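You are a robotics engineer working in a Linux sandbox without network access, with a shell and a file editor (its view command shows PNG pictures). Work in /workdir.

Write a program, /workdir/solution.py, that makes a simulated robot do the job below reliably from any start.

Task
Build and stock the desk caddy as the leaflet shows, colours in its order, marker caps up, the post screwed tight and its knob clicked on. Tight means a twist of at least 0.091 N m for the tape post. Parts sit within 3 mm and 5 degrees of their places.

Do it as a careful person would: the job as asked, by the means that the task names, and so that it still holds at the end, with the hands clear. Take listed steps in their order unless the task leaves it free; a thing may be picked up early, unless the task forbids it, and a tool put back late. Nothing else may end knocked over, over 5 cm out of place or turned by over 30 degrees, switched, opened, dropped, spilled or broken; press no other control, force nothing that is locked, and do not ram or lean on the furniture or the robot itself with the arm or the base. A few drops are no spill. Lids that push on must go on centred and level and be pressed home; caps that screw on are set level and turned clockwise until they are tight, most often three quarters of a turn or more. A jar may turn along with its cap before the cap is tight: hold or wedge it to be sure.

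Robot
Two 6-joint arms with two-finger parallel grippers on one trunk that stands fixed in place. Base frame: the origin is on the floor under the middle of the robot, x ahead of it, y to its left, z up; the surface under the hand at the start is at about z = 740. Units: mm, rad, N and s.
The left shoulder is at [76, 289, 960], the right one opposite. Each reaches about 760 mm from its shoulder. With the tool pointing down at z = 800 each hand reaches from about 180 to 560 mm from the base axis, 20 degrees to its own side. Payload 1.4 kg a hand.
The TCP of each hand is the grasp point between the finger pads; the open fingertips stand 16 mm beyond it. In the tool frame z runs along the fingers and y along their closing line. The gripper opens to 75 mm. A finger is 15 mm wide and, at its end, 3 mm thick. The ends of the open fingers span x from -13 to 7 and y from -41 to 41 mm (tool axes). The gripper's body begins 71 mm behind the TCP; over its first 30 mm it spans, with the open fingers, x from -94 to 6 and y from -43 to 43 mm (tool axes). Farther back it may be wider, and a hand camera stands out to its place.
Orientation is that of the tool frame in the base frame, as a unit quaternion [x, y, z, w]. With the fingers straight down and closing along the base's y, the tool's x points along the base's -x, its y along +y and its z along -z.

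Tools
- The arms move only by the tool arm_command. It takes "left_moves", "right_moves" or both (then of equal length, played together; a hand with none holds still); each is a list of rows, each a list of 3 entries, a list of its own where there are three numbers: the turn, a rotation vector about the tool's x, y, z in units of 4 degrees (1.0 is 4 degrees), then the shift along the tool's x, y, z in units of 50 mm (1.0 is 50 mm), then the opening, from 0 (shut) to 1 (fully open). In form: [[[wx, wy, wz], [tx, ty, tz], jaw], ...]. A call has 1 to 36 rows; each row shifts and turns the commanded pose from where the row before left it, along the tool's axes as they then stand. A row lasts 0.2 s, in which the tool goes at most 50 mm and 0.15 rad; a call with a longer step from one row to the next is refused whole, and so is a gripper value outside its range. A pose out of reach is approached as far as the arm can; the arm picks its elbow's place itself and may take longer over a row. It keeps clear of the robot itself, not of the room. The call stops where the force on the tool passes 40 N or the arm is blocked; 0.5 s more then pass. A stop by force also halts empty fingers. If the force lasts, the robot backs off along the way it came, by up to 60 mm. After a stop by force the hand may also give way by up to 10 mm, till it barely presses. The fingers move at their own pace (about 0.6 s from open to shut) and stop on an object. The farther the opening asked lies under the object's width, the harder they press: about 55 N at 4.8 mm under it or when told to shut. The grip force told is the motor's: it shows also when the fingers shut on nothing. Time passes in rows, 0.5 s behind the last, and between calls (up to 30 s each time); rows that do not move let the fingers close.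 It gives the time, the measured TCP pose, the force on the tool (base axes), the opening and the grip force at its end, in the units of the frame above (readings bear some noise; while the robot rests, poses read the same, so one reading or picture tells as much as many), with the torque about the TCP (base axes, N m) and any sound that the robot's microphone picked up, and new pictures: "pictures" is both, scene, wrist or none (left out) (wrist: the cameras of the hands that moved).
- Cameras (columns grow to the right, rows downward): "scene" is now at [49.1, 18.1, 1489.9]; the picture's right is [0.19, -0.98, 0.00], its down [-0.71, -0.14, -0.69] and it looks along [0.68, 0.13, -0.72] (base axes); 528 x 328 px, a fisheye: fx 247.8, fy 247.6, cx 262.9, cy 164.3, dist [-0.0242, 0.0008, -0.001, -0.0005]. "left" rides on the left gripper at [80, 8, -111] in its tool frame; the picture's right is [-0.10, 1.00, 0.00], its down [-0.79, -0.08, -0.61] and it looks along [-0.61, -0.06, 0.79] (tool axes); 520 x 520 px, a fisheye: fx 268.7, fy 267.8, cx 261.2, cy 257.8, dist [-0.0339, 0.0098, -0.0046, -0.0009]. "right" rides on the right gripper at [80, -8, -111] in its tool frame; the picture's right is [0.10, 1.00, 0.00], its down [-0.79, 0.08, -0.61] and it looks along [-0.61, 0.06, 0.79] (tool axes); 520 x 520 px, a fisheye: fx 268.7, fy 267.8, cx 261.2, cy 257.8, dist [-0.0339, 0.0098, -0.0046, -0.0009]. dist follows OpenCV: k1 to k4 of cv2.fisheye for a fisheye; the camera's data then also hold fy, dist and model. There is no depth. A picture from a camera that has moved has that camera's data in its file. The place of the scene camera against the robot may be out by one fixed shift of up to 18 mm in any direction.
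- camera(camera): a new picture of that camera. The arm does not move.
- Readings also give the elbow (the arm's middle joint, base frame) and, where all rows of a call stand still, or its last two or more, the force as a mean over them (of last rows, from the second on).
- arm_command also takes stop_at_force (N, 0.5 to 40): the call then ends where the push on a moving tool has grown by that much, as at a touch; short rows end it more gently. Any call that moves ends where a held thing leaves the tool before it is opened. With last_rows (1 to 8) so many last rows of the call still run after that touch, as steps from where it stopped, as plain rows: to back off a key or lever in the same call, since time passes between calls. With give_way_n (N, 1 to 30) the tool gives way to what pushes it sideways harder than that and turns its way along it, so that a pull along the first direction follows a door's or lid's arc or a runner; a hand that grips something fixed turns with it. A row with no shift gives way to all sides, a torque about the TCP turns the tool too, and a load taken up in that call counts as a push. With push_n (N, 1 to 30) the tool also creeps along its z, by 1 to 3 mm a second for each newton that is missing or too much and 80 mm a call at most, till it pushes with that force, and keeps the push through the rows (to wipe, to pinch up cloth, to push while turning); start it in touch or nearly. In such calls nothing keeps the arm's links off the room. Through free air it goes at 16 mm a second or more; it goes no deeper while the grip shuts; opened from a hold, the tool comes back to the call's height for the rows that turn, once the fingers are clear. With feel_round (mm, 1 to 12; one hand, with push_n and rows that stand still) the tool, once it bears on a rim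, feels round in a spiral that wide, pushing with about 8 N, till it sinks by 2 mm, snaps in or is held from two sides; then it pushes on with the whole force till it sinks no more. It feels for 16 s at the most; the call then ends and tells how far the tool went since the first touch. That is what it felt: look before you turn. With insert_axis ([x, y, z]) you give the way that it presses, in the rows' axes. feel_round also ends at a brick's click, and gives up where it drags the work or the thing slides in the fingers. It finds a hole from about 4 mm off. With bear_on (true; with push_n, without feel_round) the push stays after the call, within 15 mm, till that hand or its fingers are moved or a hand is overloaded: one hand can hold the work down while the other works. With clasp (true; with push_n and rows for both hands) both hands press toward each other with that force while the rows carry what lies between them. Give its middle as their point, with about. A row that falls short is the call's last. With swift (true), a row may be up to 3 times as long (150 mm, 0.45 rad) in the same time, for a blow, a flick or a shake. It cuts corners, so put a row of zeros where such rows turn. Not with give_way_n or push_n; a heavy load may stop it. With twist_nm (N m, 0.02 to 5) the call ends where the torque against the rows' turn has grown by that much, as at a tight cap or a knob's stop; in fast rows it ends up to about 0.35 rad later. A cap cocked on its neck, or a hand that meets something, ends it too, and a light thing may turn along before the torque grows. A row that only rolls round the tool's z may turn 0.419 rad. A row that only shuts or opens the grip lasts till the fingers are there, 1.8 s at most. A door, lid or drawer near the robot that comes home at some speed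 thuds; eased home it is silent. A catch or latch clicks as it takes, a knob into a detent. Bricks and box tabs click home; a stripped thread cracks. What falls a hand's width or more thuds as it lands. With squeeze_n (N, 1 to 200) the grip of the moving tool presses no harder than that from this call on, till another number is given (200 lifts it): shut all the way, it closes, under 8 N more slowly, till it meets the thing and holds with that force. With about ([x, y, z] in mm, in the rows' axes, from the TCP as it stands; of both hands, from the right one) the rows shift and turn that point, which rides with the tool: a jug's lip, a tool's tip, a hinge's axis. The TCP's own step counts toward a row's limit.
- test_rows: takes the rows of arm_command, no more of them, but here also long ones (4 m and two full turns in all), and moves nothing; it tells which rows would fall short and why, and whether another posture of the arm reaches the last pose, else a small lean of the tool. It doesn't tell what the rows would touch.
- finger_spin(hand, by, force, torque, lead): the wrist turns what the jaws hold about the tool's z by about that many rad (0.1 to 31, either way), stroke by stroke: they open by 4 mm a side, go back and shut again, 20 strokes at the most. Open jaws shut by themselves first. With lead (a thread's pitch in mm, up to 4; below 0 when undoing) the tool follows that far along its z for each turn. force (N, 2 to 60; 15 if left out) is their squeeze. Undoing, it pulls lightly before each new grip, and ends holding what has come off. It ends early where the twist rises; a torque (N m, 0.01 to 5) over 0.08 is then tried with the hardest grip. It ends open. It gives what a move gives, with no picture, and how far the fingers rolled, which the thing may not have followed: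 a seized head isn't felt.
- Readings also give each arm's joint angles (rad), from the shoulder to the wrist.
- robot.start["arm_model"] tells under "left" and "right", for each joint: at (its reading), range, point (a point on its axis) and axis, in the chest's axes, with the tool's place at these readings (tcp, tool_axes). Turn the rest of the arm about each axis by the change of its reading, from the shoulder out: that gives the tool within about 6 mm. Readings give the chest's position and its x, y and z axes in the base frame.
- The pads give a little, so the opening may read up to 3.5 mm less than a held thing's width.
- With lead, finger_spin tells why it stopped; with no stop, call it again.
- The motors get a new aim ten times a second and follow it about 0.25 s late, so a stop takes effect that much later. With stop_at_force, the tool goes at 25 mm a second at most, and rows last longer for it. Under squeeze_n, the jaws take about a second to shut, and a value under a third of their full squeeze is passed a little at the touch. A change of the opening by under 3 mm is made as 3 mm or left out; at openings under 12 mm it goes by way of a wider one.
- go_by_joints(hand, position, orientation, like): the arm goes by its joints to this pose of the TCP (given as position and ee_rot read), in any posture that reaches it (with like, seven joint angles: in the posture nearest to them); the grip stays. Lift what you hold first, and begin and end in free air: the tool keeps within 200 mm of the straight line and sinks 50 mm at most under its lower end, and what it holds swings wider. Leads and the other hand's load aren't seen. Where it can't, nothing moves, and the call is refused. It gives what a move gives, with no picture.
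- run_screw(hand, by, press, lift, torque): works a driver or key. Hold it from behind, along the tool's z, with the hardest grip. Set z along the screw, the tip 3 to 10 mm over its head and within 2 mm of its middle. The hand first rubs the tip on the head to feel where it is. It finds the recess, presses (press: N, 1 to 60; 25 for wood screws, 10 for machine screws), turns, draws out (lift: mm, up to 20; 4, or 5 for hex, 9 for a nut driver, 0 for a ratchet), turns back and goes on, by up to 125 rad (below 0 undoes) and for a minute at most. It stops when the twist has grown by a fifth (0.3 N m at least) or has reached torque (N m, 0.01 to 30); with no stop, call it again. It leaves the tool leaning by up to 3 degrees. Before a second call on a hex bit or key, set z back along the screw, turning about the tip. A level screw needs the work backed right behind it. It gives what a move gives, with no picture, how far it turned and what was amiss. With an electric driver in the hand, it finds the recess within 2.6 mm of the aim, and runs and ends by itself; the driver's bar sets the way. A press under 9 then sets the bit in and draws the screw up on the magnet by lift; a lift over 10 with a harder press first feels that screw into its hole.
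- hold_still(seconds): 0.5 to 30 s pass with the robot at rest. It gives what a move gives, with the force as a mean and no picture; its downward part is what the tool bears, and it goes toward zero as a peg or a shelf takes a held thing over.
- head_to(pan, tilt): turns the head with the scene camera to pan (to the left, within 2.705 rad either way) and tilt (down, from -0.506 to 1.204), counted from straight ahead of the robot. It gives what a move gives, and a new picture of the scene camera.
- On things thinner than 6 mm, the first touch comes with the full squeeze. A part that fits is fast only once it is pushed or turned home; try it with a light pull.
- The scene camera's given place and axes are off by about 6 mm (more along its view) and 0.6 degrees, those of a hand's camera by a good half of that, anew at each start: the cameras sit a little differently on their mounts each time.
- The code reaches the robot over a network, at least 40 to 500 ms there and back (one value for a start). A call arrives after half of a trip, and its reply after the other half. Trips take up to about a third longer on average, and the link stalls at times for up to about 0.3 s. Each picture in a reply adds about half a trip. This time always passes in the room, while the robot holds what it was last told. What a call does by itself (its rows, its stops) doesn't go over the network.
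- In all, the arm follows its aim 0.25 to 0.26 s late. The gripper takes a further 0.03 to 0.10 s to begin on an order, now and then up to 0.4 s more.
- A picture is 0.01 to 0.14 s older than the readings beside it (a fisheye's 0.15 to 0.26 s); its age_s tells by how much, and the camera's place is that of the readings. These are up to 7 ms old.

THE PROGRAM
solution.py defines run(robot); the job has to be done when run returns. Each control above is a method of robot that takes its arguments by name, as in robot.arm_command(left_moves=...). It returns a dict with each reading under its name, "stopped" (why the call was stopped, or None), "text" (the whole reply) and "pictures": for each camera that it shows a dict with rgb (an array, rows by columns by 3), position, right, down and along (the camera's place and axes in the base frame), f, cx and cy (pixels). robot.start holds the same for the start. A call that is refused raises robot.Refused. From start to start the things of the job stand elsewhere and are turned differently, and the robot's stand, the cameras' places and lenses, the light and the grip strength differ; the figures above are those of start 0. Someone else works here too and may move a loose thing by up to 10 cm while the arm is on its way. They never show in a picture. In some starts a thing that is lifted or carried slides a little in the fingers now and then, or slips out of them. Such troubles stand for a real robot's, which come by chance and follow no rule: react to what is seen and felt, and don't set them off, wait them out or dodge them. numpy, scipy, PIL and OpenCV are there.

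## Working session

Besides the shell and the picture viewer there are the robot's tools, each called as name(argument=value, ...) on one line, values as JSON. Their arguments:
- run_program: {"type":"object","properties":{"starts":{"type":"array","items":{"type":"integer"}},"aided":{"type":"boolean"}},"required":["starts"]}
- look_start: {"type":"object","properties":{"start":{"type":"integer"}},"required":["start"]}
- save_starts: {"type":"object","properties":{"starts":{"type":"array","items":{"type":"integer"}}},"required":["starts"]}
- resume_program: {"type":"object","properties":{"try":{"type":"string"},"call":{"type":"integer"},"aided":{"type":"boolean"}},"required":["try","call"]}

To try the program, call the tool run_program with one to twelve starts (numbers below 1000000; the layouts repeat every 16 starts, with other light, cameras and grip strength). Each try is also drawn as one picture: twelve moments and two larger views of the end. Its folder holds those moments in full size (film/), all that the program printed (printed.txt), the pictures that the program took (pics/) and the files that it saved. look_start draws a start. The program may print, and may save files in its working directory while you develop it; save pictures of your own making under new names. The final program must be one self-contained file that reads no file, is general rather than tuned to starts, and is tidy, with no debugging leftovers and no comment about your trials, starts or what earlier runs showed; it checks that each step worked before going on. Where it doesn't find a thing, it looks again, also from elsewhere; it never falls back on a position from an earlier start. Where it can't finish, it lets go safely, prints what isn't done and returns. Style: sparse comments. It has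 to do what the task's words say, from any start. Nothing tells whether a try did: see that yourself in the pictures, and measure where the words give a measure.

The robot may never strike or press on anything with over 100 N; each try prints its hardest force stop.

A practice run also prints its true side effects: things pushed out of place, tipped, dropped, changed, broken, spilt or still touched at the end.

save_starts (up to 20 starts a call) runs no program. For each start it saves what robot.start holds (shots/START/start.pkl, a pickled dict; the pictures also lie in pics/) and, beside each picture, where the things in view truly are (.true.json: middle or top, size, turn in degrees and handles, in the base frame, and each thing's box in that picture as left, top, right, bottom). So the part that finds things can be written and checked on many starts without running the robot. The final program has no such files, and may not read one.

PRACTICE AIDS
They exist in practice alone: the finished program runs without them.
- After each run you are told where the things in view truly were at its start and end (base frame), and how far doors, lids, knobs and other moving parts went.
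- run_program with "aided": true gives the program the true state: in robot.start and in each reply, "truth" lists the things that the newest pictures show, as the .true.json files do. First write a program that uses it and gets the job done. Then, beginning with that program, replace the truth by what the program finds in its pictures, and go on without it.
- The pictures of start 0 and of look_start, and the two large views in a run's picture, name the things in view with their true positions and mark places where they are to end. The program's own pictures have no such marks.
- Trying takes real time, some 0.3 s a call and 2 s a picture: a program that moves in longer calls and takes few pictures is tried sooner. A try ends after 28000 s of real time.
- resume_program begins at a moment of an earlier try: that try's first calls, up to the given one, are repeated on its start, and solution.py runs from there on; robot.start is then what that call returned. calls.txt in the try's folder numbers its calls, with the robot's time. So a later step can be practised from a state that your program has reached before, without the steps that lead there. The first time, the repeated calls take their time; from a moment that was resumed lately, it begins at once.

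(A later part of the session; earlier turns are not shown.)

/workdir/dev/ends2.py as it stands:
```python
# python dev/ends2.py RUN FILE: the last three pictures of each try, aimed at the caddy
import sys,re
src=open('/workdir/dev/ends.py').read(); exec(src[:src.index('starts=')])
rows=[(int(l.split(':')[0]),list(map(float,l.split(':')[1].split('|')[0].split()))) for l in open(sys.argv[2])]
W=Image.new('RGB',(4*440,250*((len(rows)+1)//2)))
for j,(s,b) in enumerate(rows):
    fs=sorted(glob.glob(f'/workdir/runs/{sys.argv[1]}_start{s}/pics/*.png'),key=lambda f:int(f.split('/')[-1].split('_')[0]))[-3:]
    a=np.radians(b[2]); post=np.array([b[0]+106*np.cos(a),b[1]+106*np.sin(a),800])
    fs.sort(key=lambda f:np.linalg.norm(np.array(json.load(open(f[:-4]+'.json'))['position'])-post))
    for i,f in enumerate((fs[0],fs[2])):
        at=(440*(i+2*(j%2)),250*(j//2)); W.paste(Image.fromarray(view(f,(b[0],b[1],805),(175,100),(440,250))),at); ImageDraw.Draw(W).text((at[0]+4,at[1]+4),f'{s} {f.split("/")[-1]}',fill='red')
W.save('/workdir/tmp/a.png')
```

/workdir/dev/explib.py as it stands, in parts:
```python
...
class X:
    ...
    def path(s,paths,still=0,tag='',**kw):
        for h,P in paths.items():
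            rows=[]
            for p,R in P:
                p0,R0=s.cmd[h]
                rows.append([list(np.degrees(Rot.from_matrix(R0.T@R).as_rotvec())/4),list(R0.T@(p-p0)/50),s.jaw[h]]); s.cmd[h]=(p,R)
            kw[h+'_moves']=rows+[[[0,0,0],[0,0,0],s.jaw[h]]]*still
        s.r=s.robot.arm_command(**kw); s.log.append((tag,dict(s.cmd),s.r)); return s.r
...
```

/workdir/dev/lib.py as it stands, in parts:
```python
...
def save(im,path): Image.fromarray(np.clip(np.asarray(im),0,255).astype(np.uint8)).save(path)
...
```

run_program(starts=[492,493,494,495,496,497,498,499,500,501,503,506])

```text
start 492: the program ran to its end; ended at 1381 s after 752 calls; force stops 0; side effects: none; picture: runs/069_start492/film.png
truly, at the start (base frame, mm): caddy base middle [467.0, 129.0, 753.0], turned -99.0 degrees; long caddy wall middle [297.0, 164.0, 772.0], turned -90.0 degrees; long caddy wall middle [339.0, 164.0, 772.0], turned -90.0 degrees; caddy cross wall middle [574.0, 472.0, 777.0], turned -27.0 degrees; caddy cross wall middle [556.0, 438.0, 777.0], turned -27.0 degrees; caddy cross wall middle [539.0, 404.0, 777.0], turned -27.0 degrees; caddy cross wall middle [522.0, 370.0, 777.0], turned -27.0 degrees; marker plate middle [315.0, 489.0, 748.0], turned 155.0 degrees; red felt marker middle [512.0, -199.0, 805.0], turned -96.0 degrees; blue felt marker middle [521.0, -108.0, 805.0], turned -96.0 degrees; green felt marker middle [517.0, -153.0, 805.0], turned -96.0 degrees; yellow memo block middle [346.0, 336.0, 779.0], turned 64.0 degrees; pink memo block middle [422.0, 421.0, 779.0], turned 11.0 degrees; purple tape roll middle [330.0, -302.0, 747.0], turned 13.0 degrees; orange tape roll middle [319.0, -94.0, 747.0], turned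 -61.0 degrees; black tape roll middle [428.0, -182.0, 747.0], turned 136.0 degrees
truly, at the end (base frame, mm): caddy base middle [469.0, 127.0, 753.0], turned -100.0 degrees; long caddy wall middle [500.0, 159.0, 775.0], turned -100.0 degrees; long caddy wall middle [451.0, 167.0, 775.0], turned -100.0 degrees; caddy cross wall middle [462.0, 83.0, 787.0], turned -10.0 degrees; caddy cross wall middle [480.0, 187.0, 787.0], turned -10.0 degrees; caddy cross wall middle [484.0, 215.0, 787.0], turned -10.0 degrees; caddy cross wall middle [489.0, 244.0, 787.0], turned -10.0 degrees; marker plate middle [471.0, 135.0, 806.0], turned -100.0 degrees; red felt marker middle [477.0, 166.0, 816.0], turned -128.0 degrees; blue felt marker middle [471.0, 135.0, 816.0], turned -160.0 degrees; green felt marker middle [465.0, 103.0, 816.0], turned -144.0 degrees; yellow memo block middle [486.0, 229.0, 793.0], turned 80.0 degrees; pink memo block middle [481.0, 200.0, 793.0], turned -100.0 degrees; purple tape roll middle [451.0, 22.0, 761.0], turned -59.0 degrees; orange tape roll middle [452.0, 22.0, 776.0], turned 110.0 degrees; black tape roll middle [451.0, 22.0, 791.0], turned -20.0 degrees
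The caddy is built and stocked.

start 493: the program ran to its end; ended at 1537 s after 777 calls; force stops 0; side effects: none; picture: runs/069_start493/film.png
truly, at the start (base frame, mm): caddy base middle [470.0, -36.0, 753.0], turned -95.0 degrees; long caddy wall middle [311.0, 0.0, 772.0], turned -105.0 degrees; long caddy wall middle [351.0, -11.0, 772.0], turned -105.0 degrees; caddy cross wall middle [506.0, 322.0, 777.0], turned -20.0 degrees; caddy cross wall middle [493.0, 286.0, 777.0], turned -20.0 degrees; caddy cross wall middle [480.0, 250.0, 777.0], turned -20.0 degrees; caddy cross wall middle [467.0, 215.0, 777.0], turned -20.0 degrees; marker plate middle [304.0, 196.0, 748.0], turned 120.0 degrees; red felt marker middle [500.0, -315.0, 805.0], turned -84.0 degrees; blue felt marker middle [491.0, -223.0, 805.0], turned -84.0 degrees; green felt marker middle [496.0, -269.0, 805.0], turned -84.0 degrees; yellow memo block middle [327.0, 391.0, 779.0], turned 177.0 degrees; pink memo block middle [471.0, 137.0, 779.0], turned 93.0 degrees; purple tape roll middle [435.0, -416.0, 747.0], turned 69.0 degrees; orange tape roll middle [346.0, -177.0, 747.0], turned 179.0 degrees; black tape roll middle [275.0, -279.0, 747.0], turned 70.0 degrees
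truly, at the end (base frame, mm): caddy base middle [470.0, -35.0, 753.0], turned -96.0 degrees; long caddy wall middle [499.0, -1.0, 775.0], turned -96.0 degrees; long caddy wall middle [449.0, 4.0, 775.0], turned -96.0 degrees; caddy cross wall middle [482.0, 83.0, 787.0], turned -6.0 degrees; caddy cross wall middle [479.0, 54.0, 787.0], turned -6.0 degrees; caddy cross wall middle [477.0, 25.0, 787.0], turned -6.0 degrees; caddy cross wall middle [466.0, -80.0, 787.0], turned -6.0 degrees; marker plate middle [471.0, -28.0, 806.0], turned 84.0 degrees; red felt marker middle [474.0, 4.0, 815.0], turned -35.0 degrees; blue felt marker middle [470.0, -29.0, 816.0], turned -21.0 degrees; green felt marker middle [467.0, -61.0, 816.0], turned -36.0 degrees; yellow memo block middle [480.0, 68.0, 793.0], turned -96.0 degrees; pink memo block middle [477.0, 39.0, 793.0], turned 84.0 degrees; purple tape roll middle [459.0, -141.0, 761.0], turned 78.0 degrees; orange tape roll middle [460.0, -141.0, 776.0], turned 115.0 degrees; black tape roll middle [459.0, -142.0, 791.0], turned 33.0 degrees
The caddy is built and stocked.

start 494: the program ran to its end; ended at 1364 s after 744 calls; force stops 0; side effects: none; picture: runs/069_start494/film.png
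truly, at the start (base frame, mm): caddy base middle [465.0, 97.0, 753.0], turned -101.0 degrees; long caddy wall middle [298.0, 74.0, 772.0], turned -85.0 degrees; long caddy wall middle [340.0, 77.0, 772.0], turned -85.0 degrees; caddy cross wall middle [520.0, 412.0, 777.0], turned -38.0 degrees; caddy cross wall middle [496.0, 382.0, 777.0], turned -38.0 degrees; caddy cross wall middle [473.0, 352.0, 777.0], turned -38.0 degrees; caddy cross wall middle [449.0, 322.0, 777.0], turned -38.0 degrees; marker plate middle [329.0, 405.0, 748.0], turned -171.0 degrees; red felt marker middle [496.0, -200.0, 805.0], turned -101.0 degrees; blue felt marker middle [513.0, -110.0, 805.0], turned -101.0 degrees; green felt marker middle [504.0, -155.0, 805.0], turned -101.0 degrees; yellow memo block middle [339.0, 230.0, 779.0], turned 161.0 degrees; pink memo block middle [255.0, 282.0, 779.0], turned 170.0 degrees; purple tape roll middle [345.0, -190.0, 747.0], turned 10.0 degrees; orange tape roll middle [413.0, -198.0, 747.0], turned -175.0 degrees; black tape roll middle [397.0, -118.0, 747.0], turned 152.0 degrees
truly, at the end (base frame, mm): caddy base middle [464.0, 99.0, 753.0], turned -102.0 degrees; long caddy wall middle [497.0, 130.0, 775.0], turned -102.0 degrees; long caddy wall middle [448.0, 141.0, 775.0], turned -102.0 degrees; caddy cross wall middle [477.0, 158.0, 787.0], turned -12.0 degrees; caddy cross wall middle [490.0, 215.0, 787.0], turned -12.0 degrees; caddy cross wall middle [483.0, 187.0, 787.0], turned -12.0 degrees; caddy cross wall middle [455.0, 55.0, 787.0], turned -12.0 degrees; marker plate middle [466.0, 106.0, 806.0], turned 78.0 degrees; red felt marker middle [473.0, 137.0, 815.0], turned -117.0 degrees; blue felt marker middle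 [465.0, 105.0, 816.0], turned -147.0 degrees; green felt marker middle [458.0, 74.0, 816.0], turned -177.0 degrees; yellow memo block middle [486.0, 201.0, 793.0], turned 78.0 degrees; pink memo block middle [479.0, 172.0, 793.0], turned -102.0 degrees; purple tape roll middle [442.0, -5.0, 761.0], turned -50.0 degrees; orange tape roll middle [441.0, -5.0, 776.0], turned 53.0 degrees; black tape roll middle [442.0, -6.0, 791.0], turned -131.0 degrees
The caddy is built and stocked.

start 495: the program ran to its end; ended at 1658 s after 811 calls; force stops 0; side effects: none; picture: runs/069_start495/film.png
truly, at the start (base frame, mm): caddy base middle [424.0, 69.0, 753.0], turned -87.0 degrees; long caddy wall middle [244.0, 158.0, 772.0], turned -91.0 degrees; long caddy wall middle [286.0, 157.0, 772.0], turned -91.0 degrees; caddy cross wall middle [439.0, 368.0, 777.0], turned -9.0 degrees; caddy cross wall middle [433.0, 331.0, 777.0], turned -9.0 degrees; caddy cross wall middle [427.0, 293.0, 777.0], turned -9.0 degrees; caddy cross wall middle [421.0, 256.0, 777.0], turned -9.0 degrees; marker plate middle [307.0, 377.0, 748.0], turned 88.0 degrees; red felt marker middle [439.0, -235.0, 805.0], turned -86.0 degrees; blue felt marker middle [433.0, -143.0, 805.0], turned -86.0 degrees; green felt marker middle [436.0, -189.0, 805.0], turned -86.0 degrees; yellow memo block middle [217.0, 305.0, 779.0], turned 131.0 degrees; pink memo block middle [534.0, 298.0, 779.0], turned -103.0 degrees; purple tape roll middle [233.0, -322.0, 747.0], turned -95.0 degrees; orange tape roll middle [214.0, -194.0, 747.0], turned -89.0 degrees; black tape roll middle [361.0, -171.0, 747.0], turned 171.0 degrees
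truly, at the end (base frame, mm): caddy base middle [424.0, 67.0, 753.0], turned -87.0 degrees; long caddy wall middle [447.0, 105.0, 775.0], turned -87.0 degrees; long caddy wall middle [397.0, 102.0, 775.0], turned -87.0 degrees; caddy cross wall middle [427.0, 22.0, 787.0], turned 3.0 degrees; caddy cross wall middle [421.0, 128.0, 787.0], turned 3.0 degrees; caddy cross wall middle [419.0, 157.0, 787.0], turned 3.0 degrees; caddy cross wall middle [418.0, 186.0, 787.0], turned 3.0 degrees; marker plate middle [423.0, 75.0, 806.0], turned -87.0 degrees; red felt marker middle [421.0, 107.0, 816.0], turned -162.0 degrees; blue felt marker middle [423.0, 75.0, 816.0], turned -162.0 degrees; green felt marker middle [425.0, 43.0, 815.0], turned 93.0 degrees; yellow memo block middle [418.0, 171.0, 793.0], turned 93.0 degrees; pink memo block middle [419.0, 143.0, 793.0], turned 93.0 degrees; purple tape roll middle [430.0, -39.0, 761.0], turned 161.0 degrees; orange tape roll middle [430.0, -39.0, 776.0], turned -99.0 degrees; black tape roll middle [430.0, -40.0, 791.0], turned 40.0 degrees
The caddy is built and stocked.

start 496: the program ran to its end; ended at 1497 s after 782 calls; force stops 0; side effects: none; picture: runs/069_start496/film.png
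truly, at the start (base frame, mm): caddy base middle [405.0, -30.0, 753.0], turned -88.0 degrees; long caddy wall middle [249.0, -31.0, 772.0], turned -103.0 degrees; long caddy wall middle [290.0, -40.0, 772.0], turned -103.0 degrees; caddy cross wall middle [461.0, 276.0, 777.0], turned -4.0 degrees; caddy cross wall middle [459.0, 238.0, 777.0], turned -4.0 degrees; caddy cross wall middle [456.0, 200.0, 777.0], turned -4.0 degrees; caddy cross wall middle [454.0, 162.0, 777.0], turned -4.0 degrees; marker plate middle [402.0, 345.0, 748.0], turned 175.0 degrees; red felt marker middle [480.0, -366.0, 805.0], turned -90.0 degrees; blue felt marker middle [480.0, -274.0, 805.0], turned -90.0 degrees; green felt marker middle [480.0, -320.0, 805.0], turned -90.0 degrees; yellow memo block middle [327.0, -243.0, 779.0], turned 116.0 degrees; pink memo block middle [298.0, 149.0, 779.0], turned -121.0 degrees; purple tape roll middle [396.0, -462.0, 747.0], turned 147.0 degrees; orange tape roll middle [396.0, -242.0, 747.0], turned -128.0 degrees; black tape roll middle [314.0, -467.0, 747.0], turned 156.0 degrees
truly, at the end (base frame, mm): caddy base middle [400.0, -34.0, 753.0], turned -90.0 degrees; long caddy wall middle [425.0, 3.0, 775.0], turned -90.0 degrees; long caddy wall middle [375.0, 3.0, 775.0], turned -90.0 degrees; caddy cross wall middle [400.0, -78.0, 787.0], turned 0.0 degrees; caddy cross wall middle [400.0, 26.0, 787.0], turned 0.0 degrees; caddy cross wall middle [400.0, 56.0, 787.0], turned 0.0 degrees; caddy cross wall middle [400.0, 85.0, 787.0], turned 0.0 degrees; marker plate middle [400.0, -26.0, 806.0], turned 91.0 degrees; red felt marker middle [400.0, 6.0, 816.0], turned -29.0 degrees; blue felt marker middle [400.0, -26.0, 816.0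], turned -30.0 degrees; green felt marker middle [400.0, -58.0, 815.0], turned -30.0 degrees; yellow memo block middle [402.0, 72.0, 793.0], turned -90.0 degrees; pink memo block middle [401.0, 40.0, 793.0], turned 90.0 degrees; purple tape roll middle [401.0, -141.0, 761.0], turned 102.0 degrees; orange tape roll middle [401.0, -140.0, 776.0], turned 140.0 degrees; black tape roll middle [401.0, -140.0, 791.0], turned -101.0 degrees
The caddy is built and stocked.

start 497: the program ran to its end; ended at 1442 s after 791 calls; force stops 0; side effects: none; picture: runs/069_start497/film.png
truly, at the start (base frame, mm): caddy base middle [481.0, 1.0, 753.0], turned -80.0 degrees; long caddy wall middle [297.0, -19.0, 772.0], turned -94.0 degrees; long caddy wall middle [339.0, -22.0, 772.0], turned -94.0 degrees; caddy cross wall middle [566.0, 337.0, 777.0], turned -3.0 degrees; caddy cross wall middle [564.0, 299.0, 777.0], turned -3.0 degrees; caddy cross wall middle [562.0, 261.0, 777.0], turned -3.0 degrees; caddy cross wall middle [560.0, 224.0, 777.0], turned -3.0 degrees; marker plate middle [412.0, 301.0, 748.0], turned -134.0 degrees; red felt marker middle [580.0, -332.0, 805.0], turned -83.0 degrees; blue felt marker middle [569.0, -241.0, 805.0], turned -83.0 degrees; green felt marker middle [574.0, -287.0, 805.0], turned -83.0 degrees; yellow memo block middle [359.0, 166.0, 779.0], turned 26.0 degrees; pink memo block middle [533.0, 424.0, 779.0], turned -16.0 degrees; purple tape roll middle [317.0, -311.0, 747.0], turned 131.0 degrees; orange tape roll middle [372.0, -419.0, 747.0], turned 98.0 degrees; black tape roll middle [410.0, -351.0, 747.0], turned -91.0 degrees
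truly, at the end (base frame, mm): caddy base middle [482.0, -2.0, 753.0], turned -82.0 degrees; long caddy wall middle [502.0, 39.0, 775.0], turned -82.0 degrees; long caddy wall middle [452.0, 32.0, 776.0], turned -82.0 degrees; caddy cross wall middle [465.0, 116.0, 787.0], turned 8.0 degrees; caddy cross wall middle [469.0, 88.0, 787.0], turned 8.0 degrees; caddy cross wall middle [474.0, 59.0, 787.0], turned 8.0 degrees; caddy cross wall middle [488.0, -45.0, 787.0], turned 8.0 degrees; marker plate middle [480.0, 6.0, 806.0], turned 97.0 degrees; red felt marker middle [476.0, 38.0, 815.0], turned 8.0 degrees; blue felt marker middle [481.0, 6.0, 815.0], turned -7.0 degrees; green felt marker middle [484.0, -26.0, 816.0], turned -22.0 degrees; yellow memo block middle [467.0, 102.0, 793.0], turned -82.0 degrees; pink memo block middle [472.0, 73.0, 793.0], turned -82.0 degrees; purple tape roll middle [497.0, -107.0, 761.0], turned 45.0 degrees; orange tape roll middle [498.0, -107.0, 776.0], turned 31.0 degrees; black tape roll middle [498.0, -107.0, 791.0], turned -173.0 degrees
The caddy is built and stocked.

start 498: the program ran to its end; ended at 1883 s after 833 calls; force stops 0; side effects: none; picture: runs/069_start498/film.png
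truly, at the start (base frame, mm): caddy base middle [425.0, -135.0, 753.0], turned -87.0 degrees; long caddy wall middle [258.0, -142.0, 772.0], turned -106.0 degrees; long caddy wall middle [299.0, -154.0, 772.0], turned -106.0 degrees; caddy cross wall middle [443.0, 231.0, 777.0], turned -2.0 degrees; caddy cross wall middle [441.0, 193.0, 777.0], turned -2.0 degrees; caddy cross wall middle [439.0, 155.0, 777.0], turned -2.0 degrees; caddy cross wall middle [438.0, 117.0, 777.0], turned -2.0 degrees; marker plate middle [264.0, 151.0, 748.0], turned 106.0 degrees; red felt marker middle [438.0, -428.0, 805.0], turned -93.0 degrees; blue felt marker middle [443.0, -336.0, 805.0], turned -93.0 degrees; green felt marker middle [440.0, -382.0, 805.0], turned -93.0 degrees; yellow memo block middle [268.0, 318.0, 779.0], turned 156.0 degrees; pink memo block middle [536.0, 304.0, 779.0], turned 8.0 degrees; purple tape roll middle [210.0, -386.0, 747.0], turned -43.0 degrees; orange tape roll middle [281.0, -314.0, 747.0], turned 179.0 degrees; black tape roll middle [300.0, -515.0, 747.0], turned -139.0 degrees
truly, at the end (base frame, mm): caddy base middle [422.0, -138.0, 753.0], turned -89.0 degrees; long caddy wall middle [446.0, -100.0, 775.0], turned -89.0 degrees; long caddy wall middle [396.0, -102.0, 775.0], turned -89.0 degrees; caddy cross wall middle [423.0, -182.0, 787.0], turned -179.0 degrees; caddy cross wall middle [420.0, -78.0, 787.0], turned 2.0 degrees; caddy cross wall middle [420.0, -48.0, 787.0], turned 2.0 degrees; caddy cross wall middle [419.0, -20.0, 787.0], turned 1.0 degrees; marker plate middle [421.0, -130.0, 806.0], turned 92.0 degrees; red felt marker middle [421.0, -98.0, 815.0], turned 77.0 degrees; blue felt marker middle [421.0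, -130.0, 816.0], turned -88.0 degrees; green felt marker middle [422.0, -162.0, 815.0], turned 92.0 degrees; yellow memo block middle [419.0, -35.0, 793.0], turned 92.0 degrees; pink memo block middle [420.0, -62.0, 793.0], turned -88.0 degrees; purple tape roll middle [424.0, -244.0, 761.0], turned -59.0 degrees; orange tape roll middle [425.0, -244.0, 776.0], turned 179.0 degrees; black tape roll middle [424.0, -244.0, 791.0], turned -141.0 degrees
The caddy is built and stocked.

start 499: the program ran to its end; ended at 2167 s after 930 calls; force stops 0; side effects: none; picture: runs/069_start499/film.png
truly, at the start (base frame, mm): caddy base middle [529.0, 76.0, 753.0], turned -104.0 degrees; long caddy wall middle [336.0, 41.0, 772.0], turned -72.0 degrees; long caddy wall middle [376.0, 54.0, 772.0], turned -72.0 degrees; caddy cross wall middle [493.0, 395.0, 777.0], turned 7.0 degrees; caddy cross wall middle [498.0, 357.0, 777.0], turned 7.0 degrees; caddy cross wall middle [503.0, 319.0, 777.0], turned 7.0 degrees; caddy cross wall middle [507.0, 281.0, 777.0], turned 7.0 degrees; marker plate middle [375.0, 381.0, 748.0], turned -77.0 degrees; red felt marker middle [558.0, -208.0, 805.0], turned -93.0 degrees; blue felt marker middle [563.0, -116.0, 805.0], turned -93.0 degrees; green felt marker middle [561.0, -162.0, 805.0], turned -93.0 degrees; yellow memo block middle [542.0, 464.0, 779.0], turned 6.0 degrees; pink memo block middle [390.0, 278.0, 779.0], turned -154.0 degrees; purple tape roll middle [476.0, -136.0, 747.0], turned 105.0 degrees; orange tape roll middle [379.0, -117.0, 747.0], turned 34.0 degrees; black tape roll middle [545.0, -336.0, 747.0], turned -42.0 degrees
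truly, at the end (base frame, mm): caddy base middle [540.0, 75.0, 753.0], turned -107.0 degrees; long caddy wall middle [574.0, 103.0, 775.0], turned -107.0 degrees; long caddy wall middle [526.0, 117.0, 776.0], turned -107.0 degrees; caddy cross wall middle [527.0, 32.0, 787.0], turned -17.0 degrees; caddy cross wall middle [557.0, 133.0, 787.0], turned -16.0 degrees; caddy cross wall middle [566.0, 161.0, 787.0], turned -16.0 degrees; caddy cross wall middle [574.0, 189.0, 787.0], turned -17.0 degrees; marker plate middle [541.0, 82.0, 806.0], turned -107.0 degrees; red felt marker middle [550.0, 113.0, 816.0], turned -107.0 degrees; blue felt marker middle [541.0, 82.0, 816.0], turned -121.0 degrees; green felt marker middle [531.0, 51.0, 815.0], turned -122.0 degrees; yellow memo block middle [569.0, 174.0, 793.0], turned -107.0 degrees; pink memo block middle [563.0, 146.0, 793.0], turned -106.0 degrees; purple tape roll middle [510.0, -27.0, 761.0], turned 134.0 degrees; orange tape roll middle [510.0, -26.0, 776.0], turned 63.0 degrees; black tape roll middle [511.0, -27.0, 791.0], turned -11.0 degrees
The caddy is built and stocked.

start 500: the program ran to its end; ended at 1492 s after 824 calls; force stops 0; side effects: none; picture: runs/069_start500/film.png
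truly, at the start (base frame, mm): caddy base middle [473.0, 23.0, 753.0], turned -76.0 degrees; long caddy wall middle [305.0, 50.0, 772.0], turned -84.0 degrees; long caddy wall middle [346.0, 55.0, 772.0], turned -84.0 degrees; caddy cross wall middle [499.0, 388.0, 777.0], turned 4.0 degrees; caddy cross wall middle [502.0, 351.0, 777.0], turned 4.0 degrees; caddy cross wall middle [504.0, 313.0, 777.0], turned 4.0 degrees; caddy cross wall middle [507.0, 275.0, 777.0], turned 4.0 degrees; marker plate middle [329.0, 331.0, 748.0], turned -155.0 degrees; red felt marker middle [499.0, -262.0, 805.0], turned -97.0 degrees; blue felt marker middle [511.0, -170.0, 805.0], turned -97.0 degrees; green felt marker middle [505.0, -216.0, 805.0], turned -97.0 degrees; yellow memo block middle [600.0, 333.0, 779.0], turned 58.0 degrees; pink memo block middle [323.0, 202.0, 779.0], turned 88.0 degrees; purple tape roll middle [725.0, -216.0, 747.0], turned 99.0 degrees; orange tape roll middle [375.0, -244.0, 747.0], turned -53.0 degrees; black tape roll middle [275.0, -138.0, 747.0], turned -120.0 degrees
truly, at the end (base frame, mm): caddy base middle [467.0, 19.0, 753.0], turned -80.0 degrees; long caddy wall middle [484.0, 61.0, 775.0], turned -79.0 degrees; long caddy wall middle [435.0, 51.0, 776.0], turned -79.0 degrees; caddy cross wall middle [475.0, -24.0, 787.0], turned 11.0 degrees; caddy cross wall middle [456.0, 79.0, 787.0], turned 11.0 degrees; caddy cross wall middle [451.0, 108.0, 787.0], turned 11.0 degrees; caddy cross wall middle [445.0, 136.0, 787.0], turned 11.0 degrees; marker plate middle [466.0, 28.0, 806.0], turned 101.0 degrees; red felt marker middle [460.0, 59.0, 815.0], turned -140.0 degrees; blue felt marker middle [465.0, 28.0, 815.0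], turned -124.0 degrees; green felt marker middle [471.0, -4.0, 816.0], turned -155.0 degrees; yellow memo block middle [446.0, 123.0, 793.0], turned -79.0 degrees; pink memo block middle [453.0, 91.0, 793.0], turned 101.0 degrees; purple tape roll middle [486.0, -86.0, 761.0], turned 73.0 degrees; orange tape roll middle [487.0, -86.0, 776.0], turned -43.0 degrees; black tape roll middle [486.0, -85.0, 791.0], turned -28.0 degrees
The caddy is built and stocked.

start 501: the program ran to its end; ended at 1368 s after 753 calls; force stops 0; side effects: none; picture: runs/069_start501/film.png
truly, at the start (base frame, mm): caddy base middle [487.0, 33.0, 753.0], turned -83.0 degrees; long caddy wall middle [317.0, 101.0, 772.0], turned -96.0 degrees; long caddy wall middle [359.0, 96.0, 772.0], turned -96.0 degrees; caddy cross wall middle [560.0, 366.0, 777.0], turned 10.0 degrees; caddy cross wall middle [566.0, 328.0, 777.0], turned 10.0 degrees; caddy cross wall middle [573.0, 291.0, 777.0], turned 10.0 degrees; caddy cross wall middle [579.0, 254.0, 777.0], turned 10.0 degrees; marker plate middle [389.0, 292.0, 748.0], turned 51.0 degrees; red felt marker middle [411.0, -251.0, 805.0], turned -103.0 degrees; blue felt marker middle [432.0, -161.0, 805.0], turned -103.0 degrees; green felt marker middle [422.0, -206.0, 805.0], turned -103.0 degrees; yellow memo block middle [298.0, 263.0, 779.0], turned 20.0 degrees; pink memo block middle [323.0, 394.0, 779.0], turned 65.0 degrees; purple tape roll middle [397.0, -329.0, 747.0], turned 179.0 degrees; orange tape roll middle [590.0, -306.0, 747.0], turned 111.0 degrees; black tape roll middle [315.0, -243.0, 747.0], turned -81.0 degrees
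truly, at the end (base frame, mm): caddy base middle [488.0, 31.0, 753.0], turned -83.0 degrees; long caddy wall middle [508.0, 72.0, 775.0], turned -83.0 degrees; long caddy wall middle [458.0, 66.0, 775.0], turned -83.0 degrees; caddy cross wall middle [493.0, -12.0, 787.0], turned 7.0 degrees; caddy cross wall middle [481.0, 93.0, 787.0], turned 7.0 degrees; caddy cross wall middle [477.0, 121.0, 787.0], turned 7.0 degrees; caddy cross wall middle [474.0, 150.0, 787.0], turned 7.0 degrees; marker plate middle [486.0, 40.0, 806.0], turned -83.0 degrees; red felt marker middle [482.0, 71.0, 815.0], turned -143.0 degrees; blue felt marker middle [486.0, 40.0, 816.0], turned -158.0 degrees; green felt marker middle [490.0, 8.0, 816.0], turned -143.0 degrees; yellow memo block middle [475.0, 135.0, 793.0], turned -83.0 degrees; pink memo block middle [478.0, 108.0, 793.0], turned -83.0 degrees; purple tape roll middle [499.0, -74.0, 761.0], turned 157.0 degrees; orange tape roll middle [501.0, -73.0, 776.0], turned 122.0 degrees; black tape roll middle [500.0, -74.0, 791.0], turned 120.0 degrees
The caddy is built and stocked.

start 503: the program ran to its end; ended at 1962 s after 868 calls; force stops 0; side effects: none; picture: runs/069_start503/film.png
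truly, at the start (base frame, mm): caddy base middle [544.0, -81.0, 753.0], turned -87.0 degrees; long caddy wall middle [367.0, 44.0, 772.0], turned -98.0 degrees; long caddy wall middle [409.0, 38.0, 772.0], turned -98.0 degrees; caddy cross wall middle [549.0, 266.0, 777.0], turned -3.0 degrees; caddy cross wall middle [547.0, 228.0, 777.0], turned -3.0 degrees; caddy cross wall middle [545.0, 190.0, 777.0], turned -3.0 degrees; caddy cross wall middle [544.0, 152.0, 777.0], turned -3.0 degrees; marker plate middle [647.0, 325.0, 748.0], turned 90.0 degrees; red felt marker middle [551.0, -367.0, 805.0], turned -78.0 degrees; blue felt marker middle [532.0, -277.0, 805.0], turned -78.0 degrees; green felt marker middle [542.0, -322.0, 805.0], turned -78.0 degrees; yellow memo block middle [455.0, 193.0, 779.0], turned 136.0 degrees; pink memo block middle [305.0, 233.0, 779.0], turned -168.0 degrees; purple tape roll middle [313.0, -372.0, 747.0], turned 59.0 degrees; orange tape roll middle [426.0, -177.0, 747.0], turned -135.0 degrees; black tape roll middle [355.0, -293.0, 747.0], turned 63.0 degrees
truly, at the end (base frame, mm): caddy base middle [545.0, -81.0, 753.0], turned -88.0 degrees; long caddy wall middle [568.0, -42.0, 775.0], turned -87.0 degrees; long caddy wall middle [518.0, -45.0, 775.0], turned -87.0 degrees; caddy cross wall middle [540.0, 38.0, 787.0], turned 3.0 degrees; caddy cross wall middle [541.0, 9.0, 787.0], turned 3.0 degrees; caddy cross wall middle [542.0, -20.0, 787.0], turned 3.0 degrees; caddy cross wall middle [547.0, -125.0, 787.0], turned -177.0 degrees; marker plate middle [545.0, -71.0, 806.0], turned 93.0 degrees; red felt marker middle [543.0, -40.0, 816.0], turned 32.0 degrees; blue felt marker middle [544.0, -72.0,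 816.0], turned -12.0 degrees; green felt marker middle [546.0, -104.0, 816.0], turned -12.0 degrees; yellow memo block middle [540.0, 24.0, 793.0], turned 93.0 degrees; pink memo block middle [541.0, -5.0, 793.0], turned 93.0 degrees; purple tape roll middle [550.0, -187.0, 761.0], turned -27.0 degrees; orange tape roll middle [549.0, -187.0, 776.0], turned -176.0 degrees; black tape roll middle [549.0, -187.0, 791.0], turned -173.0 degrees
The caddy is built and stocked.

start 506: the program ran to its end; ended at 1764 s after 798 calls; force stops 0; side effects: none; picture: runs/069_start506/film.png
truly, at the start (base frame, mm): caddy base middle [437.0, 44.0, 753.0], turned 84.0 degrees; long caddy wall middle [268.0, 89.0, 772.0], turned -97.0 degrees; long caddy wall middle [310.0, 83.0, 772.0], turned -97.0 degrees; caddy cross wall middle [461.0, 385.0, 777.0], turned 4.0 degrees; caddy cross wall middle [464.0, 347.0, 777.0], turned 4.0 degrees; caddy cross wall middle [466.0, 309.0, 777.0], turned 4.0 degrees; caddy cross wall middle [469.0, 271.0, 777.0], turned 4.0 degrees; marker plate middle [254.0, 288.0, 748.0], turned 47.0 degrees; red felt marker middle [426.0, -323.0, 805.0], turned -90.0 degrees; blue felt marker middle [425.0, -231.0, 805.0], turned -90.0 degrees; green felt marker middle [425.0, -277.0, 805.0], turned -90.0 degrees; yellow memo block middle [191.0, 102.0, 779.0], turned 175.0 degrees; pink memo block middle [295.0, 414.0, 779.0], turned -31.0 degrees; purple tape roll middle [341.0, -228.0, 747.0], turned 69.0 degrees; orange tape roll middle [328.0, -92.0, 747.0], turned 122.0 degrees; black tape roll middle [509.0, -352.0, 747.0], turned 114.0 degrees
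truly, at the end (base frame, mm): caddy base middle [435.0, 43.0, 753.0], turned 84.0 degrees; long caddy wall middle [456.0, 4.0, 775.0], turned 84.0 degrees; long caddy wall middle [406.0, 9.0, 775.0], turned 84.0 degrees; caddy cross wall middle [439.0, 88.0, 787.0], turned -6.0 degrees; caddy cross wall middle [428.0, -17.0, 787.0], turned -6.0 degrees; caddy cross wall middle [425.0, -46.0, 787.0], turned -6.0 degrees; caddy cross wall middle [422.0, -74.0, 787.0], turned -6.0 degrees; marker plate middle [435.0, 36.0, 806.0], turned -96.0 degrees; red felt marker middle [431.0, 4.0, 816.0], turned -170.0 degrees; blue felt marker middle [434.0, 36.0, 815.0], turned -126.0 degrees; green felt marker middle [437.0, 68.0, 816.0], turned -111.0 degrees; yellow memo block middle [423.0, -61.0, 793.0], turned -96.0 degrees; pink memo block middle [427.0, -31.0, 793.0], turned -96.0 degrees; purple tape roll middle [446.0, 148.0, 761.0], turned 17.0 degrees; orange tape roll middle [446.0, 149.0, 776.0], turned -1.0 degrees; black tape roll middle [446.0, 149.0, 791.0], turned 76.0 degrees
The caddy is built and stocked.
```

```bash
cd /workdir; md5sum solution.py dev/old/solution_068.py runs/069_start506/solution.py
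cat > tmp/ends69.txt <<'EOF'
492:469 127 -100|500 159 451 167|462 83 480 187 484 215 489 244|471 135|477 166 471 135 465 103|486 229 481 200|451 22 452 22 451 22
493:470 -35 -96|499 -1 449 4|482 83 479 54 477 25 466 -80|471 -28|474 4 470 -29 467 -61|480 68 477 39|459 -141 460 -141 459 -142
494:464 99 -102|497 130 448 141|477 158 490 215 483 187 455 55|466 106|473 137 465 105 458 74|486 201 479 172|442 -5 441 -5 442 -6
495:424 67 -87|447 105 397 102|427 22 421 128 419 157 418 186|423 75|421 107 423 75 425 43|418 171 419 143|430 -39 430 -39 430 -40
496:400 -34 -90|425 3 375 3|400 -78 400 26 400 56 400 85|400 -26|400 6 400 -26 400 -58|402 72 401 40|401 -141 401 -140 401 -140
497:482 -2 -82|502 39 452 32|465 116 469 88 474 59 488 -45|480 6|476 38 481 6 484 -26|467 102 472 73|497 -107 498 -107 498 -107
498:422 -138 -89|446 -100 396 -102|423 -182 420 -78 420 -48 419 -20|421 -130|421 -98 421 -130 422 -162|419 -35 420 -62|424 -244 425 -244 424 -244
499:540 75 -107|574 103 526 117|527 32 557 133 566 161 574 189|541 82|550 113 541 82 531 51|569 174 563 146|510 -27 510 -26 511 -27
500:467 19 -80|484 61 435 51|475 -24 456 79 451 108 445 136|466 28|460 59 465 28 471 -4|446 123 453 91|486 -86 487 -86 486 -85
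501:488 31 -83|508 72 458 66|493 -12 481 93 477 121 474 150|486 40|482 71 486 40 490 8|475 135 478 108|499 -74 501 -73 500 -74
503:545 -81 -88|568 -42 518 -45|540 38 541 9 542 -20 547 -125|545 -71|543 -40 544 -72 546 -104|540 24 541 -5|550 -187 549 -187 549 -187
506:435 43 84|456 4 406 9|439 88 428 -17 425 -46 422 -74|435 36|431 4 434 36 437 68|423 -61 427 -31|446 148 446 149 446 149
EOF
python dev/err.py tmp/ends69.txt; python dev/ends2.py 069 tmp/ends69.txt
for d in runs/069_start*; do echo "$d scene pictures: $(ls $d/pics/*scene*.png | wc -l)  wrist: $(ls $d/pics/*left*.png $d/pics/*right*.png | wc -l)"; done
```

```text
2f2f07b420eb367003b71d00224f64fa  solution.py
2f2f07b420eb367003b71d00224f64fa  dev/old/solution_068.py
2f2f07b420eb367003b71d00224f64fa  runs/069_start506/solution.py
492 cross x  0.3  0.6 -0.1  0.2 | plate ( 0.0  0.6) | mk ( 0.5  1.3) ( 0.0  0.6) ( 0.6  0.1) | memo ( 1.0 -0.4) ( 1.4 -0.5) | worst 1.5
493 cross x  0.4  0.4  0.5  0.8 | plate ( 1.2  0.3) | mk ( 1.0  0.0) ( 2.3 -0.6) ( 2.4 -0.4) | memo ( 1.0 -0.5) ( 1.1 -0.5) | worst 2.4
494 cross x  0.1 -0.1  0.5  0.5 | plate ( 1.0  0.5) | mk ( 1.2  0.7) ( 2.2 -0.3) ( 2.0 -0.5) | memo ( 0.1 -0.2) ( 0.9 -0.9) | worst 2.2
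495 cross x -0.2 -0.2 -0.2  0.7 | plate ( 0.2 -0.6) | mk ( 0.1 -0.8) ( 0.2 -0.6) ( 0.3 -0.3) | memo ( 0.3 -0.4) (-0.8 -0.9) | worst 1.2
496 cross x  0.0 -0.1  0.9 -0.4 | plate ( 0.3  0.0) | mk ( 0.3  0.2) ( 0.3  0.0) ( 0.2 -0.1) | memo (-1.5  2.6) ( 1.4  1.4) | worst 3.0
497 cross x -0.2 -1.0 -0.6 -1.0 | plate ( 0.0 -0.8) | mk (-0.2 -0.2) ( 0.2  0.2) ( 0.3 -1.5) | memo (-0.6  0.2) (-0.3  0.9) | worst 1.5
498 cross x  1.0 -0.1  0.9 -0.4 | plate ( 0.2 -0.8) | mk ( 0.2 -0.0) ( 0.2 -0.8) ( 0.2 -0.6) | memo ( 1.4 -0.5) (-0.6 -0.1) | worst 1.5
499 cross x  0.0  0.1  0.5  0.5 | plate ( 1.3 -1.0) | mk ( 1.0 -1.2) ( 1.3 -1.0) ( 1.8 -1.8) | memo ( 1.3 -0.3) ( 0.8  1.9) | worst 2.6
500 cross x -0.1 -0.5 -0.1 -0.7 | plate (-0.8  0.7) | mk (-0.4  0.4) (-1.0 -0.3) (-0.4 -0.3) | memo (-1.6 -1.7) ( 2.1 -0.6) | worst 2.4
501 cross x -0.8 -0.8 -1.5 -1.1 | plate (-0.9 -0.9) | mk (-0.2 -1.3) (-0.9 -0.9) (-0.7 -0.7) | memo (-0.4 -0.8) (-2.2 -0.9) | worst 2.4
503 cross x -0.1 -0.2 -0.2 -0.4 | plate (-1.7  0.4) | mk (-0.8 -0.2) (-0.8 -0.6) (-0.7 -0.0) | memo (-0.7 -0.4) (-0.7 -0.7) | worst 1.8
506 cross x  1.3  0.3  0.5  0.8 | plate ( 1.3 -0.7) | mk ( 1.0 -0.2) ( 1.2  0.3) ( 1.3  0.7) | memo (-0.2  0.9) ( 1.0  0.1) | worst 1.5
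cross x4, plate, markers x3, memos x2, rolls
mean
[[ 0.1 -0.1  0.1 -0.   0.2  0.3  0.4  0.6  0.   0.3 -0.2]
 [ 0.2  0.1  0.3  0.2 -0.2 -0.1 -0.3 -0.4 -0.1 -0.1  0.1]]

sd
[[0.5 0.5 0.7 0.7 0.9 0.6 1.1 1.  1.  1.2 0.4]
 [0.3 0.3 0.4 0.4 0.6 0.7 0.5 0.6 1.  0.9 0.3]]
runs/069_start492 scene pictures: 20  wrist: 148
runs/069_start493 scene pictures: 22  wrist: 154
runs/069_start494 scene pictures: 20  wrist: 148
runs/069_start495 scene pictures: 20  wrist: 157
runs/069_start496 scene pictures: 20  wrist: 154
runs/069_start497 scene pictures: 20  wrist: 156
runs/069_start498 scene pictures: 22  wrist: 168
runs/069_start499 scene pictures: 24  wrist: 180
runs/069_start500 scene pictures: 20  wrist: 162
runs/069_start501 scene pictures: 20  wrist: 148
runs/069_start503 scene pictures: 20  wrist: 176
runs/069_start506 scene pictures: 20  wrist: 154
```

View /workdir/tmp/a.png

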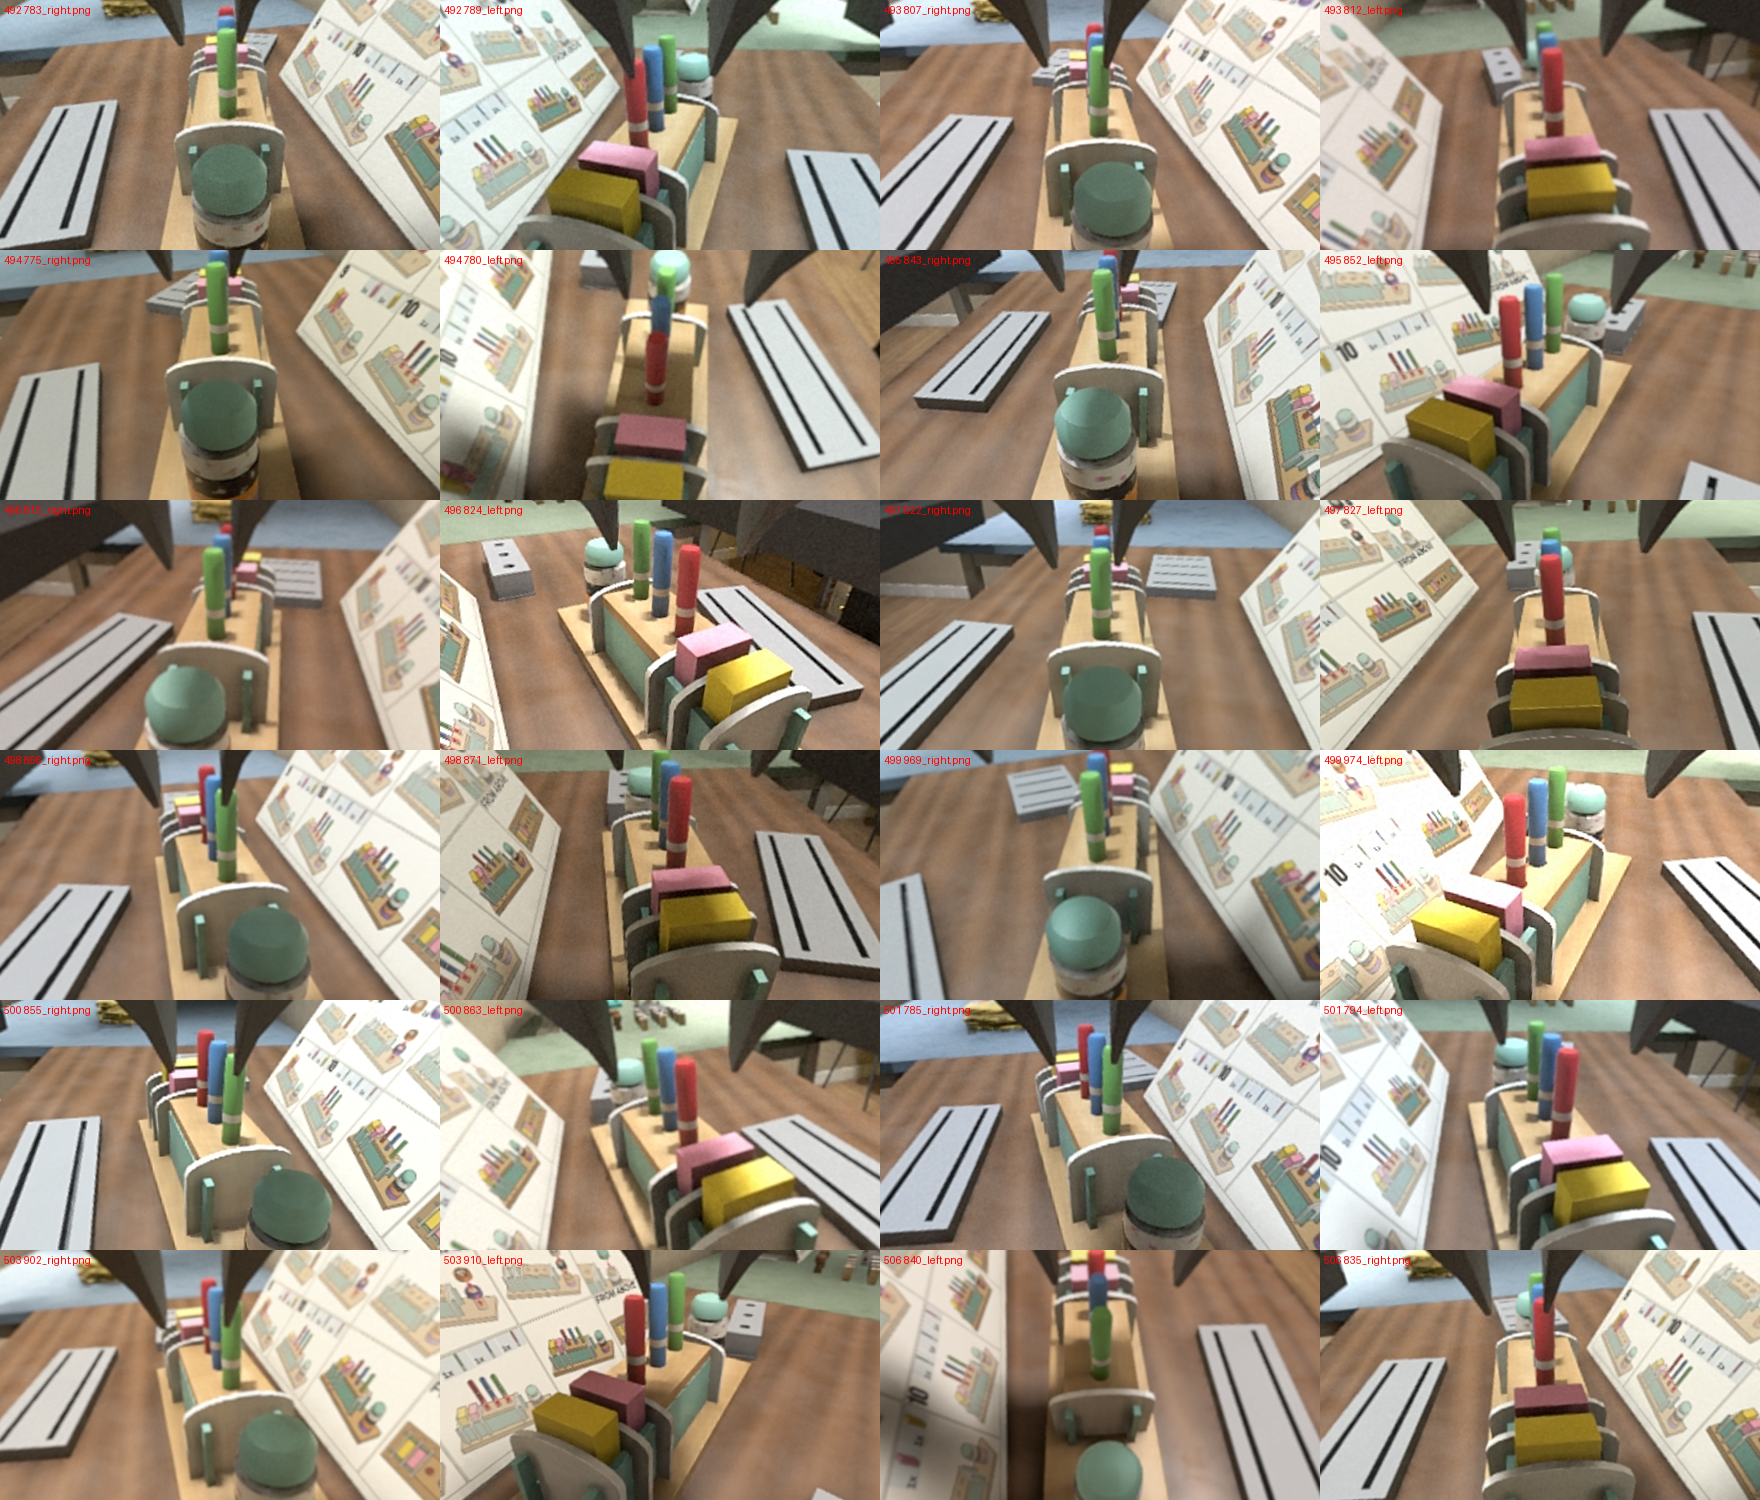

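```bash
cd /workdir; for d in 068_start480 068_start485 068_start486 069_start493 069_start498 069_start499 069_start503 068_start487; do echo "$d: $(ls runs/$d/pics/*scene*.png | xargs -n1 basename | cut -d_ -f1 | sort -n | tr '\n' ' ')"; done
```

```text
068_start480: 000 006 045 077 107 137 164 192 220 245 544 568 593 617 642 668 696 724 751 776 
068_start485: 000 007 046 096 124 151 179 207 235 260 534 558 576 590 596 612 613 638 661 689 721 752 779 823 
068_start486: 000 006 044 075 105 133 161 189 217 245 520 546 573 579 591 618 641 703 728 756 784 810 
069_start493: 000 006 044 077 115 146 173 201 229 255 264 276 549 572 597 621 644 669 699 726 753 780 
069_start498: 000 006 045 087 127 154 182 209 261 289 586 610 636 661 684 690 702 731 758 785 813 838 
069_start499: 000 006 045 087 120 147 174 207 243 301 576 600 627 651 676 708 736 766 793 818 868 884 923 939 
069_start503: 000 006 045 085 125 153 181 209 261 334 635 659 685 709 732 760 790 822 847 873 
068_start487: 000 006 044 085 125 166 194 221 278 331 629 653 678 702 725 752 778 807 832 859 
```

```bash
cd /workdir; md5sum solution.py; python - <<'EOF'
import glob,os
from PIL import Image,ImageDraw
rows=[('068_start485',(576,613)),('068_start486',(573,591)),('069_start493',(255,276)),('069_start498',(684,702)),('069_start499',(868,939))]
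W=Image.new('RGB',(8*240,240*len(rows)))
for j,(d,(a,b)) in enumerate(rows):
    fs=sorted((f for f in glob.glob(f'runs/{d}/pics/*.png') if a<=int(os.path.basename(f).split('_')[0])<=b and 'scene' not in f),key=lambda f:int(os.path.basename(f).split('_')[0]))
    print(d,[os.path.basename(f)[:-4] for f in fs])
    if len(fs)>8: fs=[fs[round(i*(len(fs)-1)/7)] for i in range(8)]
    for i,f in enumerate(fs):
        W.paste(Image.open(f).convert('RGB').rotate(180).resize((240,240)),(240*i,240*j)); ImageDraw.Draw(W).text((240*i+3,240*j+3),d[-3:]+' '+os.path.basename(f)[:-4],fill='red')
W.save('tmp/retries.png')
EOF
```

```text
2f2f07b420eb367003b71d00224f64fa  solution.py
068_start485 ['579_right', '582_right', '587_left', '593_left', '601_right', '606_left', '609_left']
068_start486 ['576_right', '582_right', '585_right', '588_right']
069_start493 ['261_right', '267_right', '270_right', '273_right']
069_start498 ['687_right', '693_right', '696_right', '699_right']
069_start499 ['873_right', '878_left', '881_left', '887_right', '892_left', '895_left', '900_right', '905_left', '909_left', '914_right', '919_left', '922_left', '928_right', '931_right', '936_left']
```

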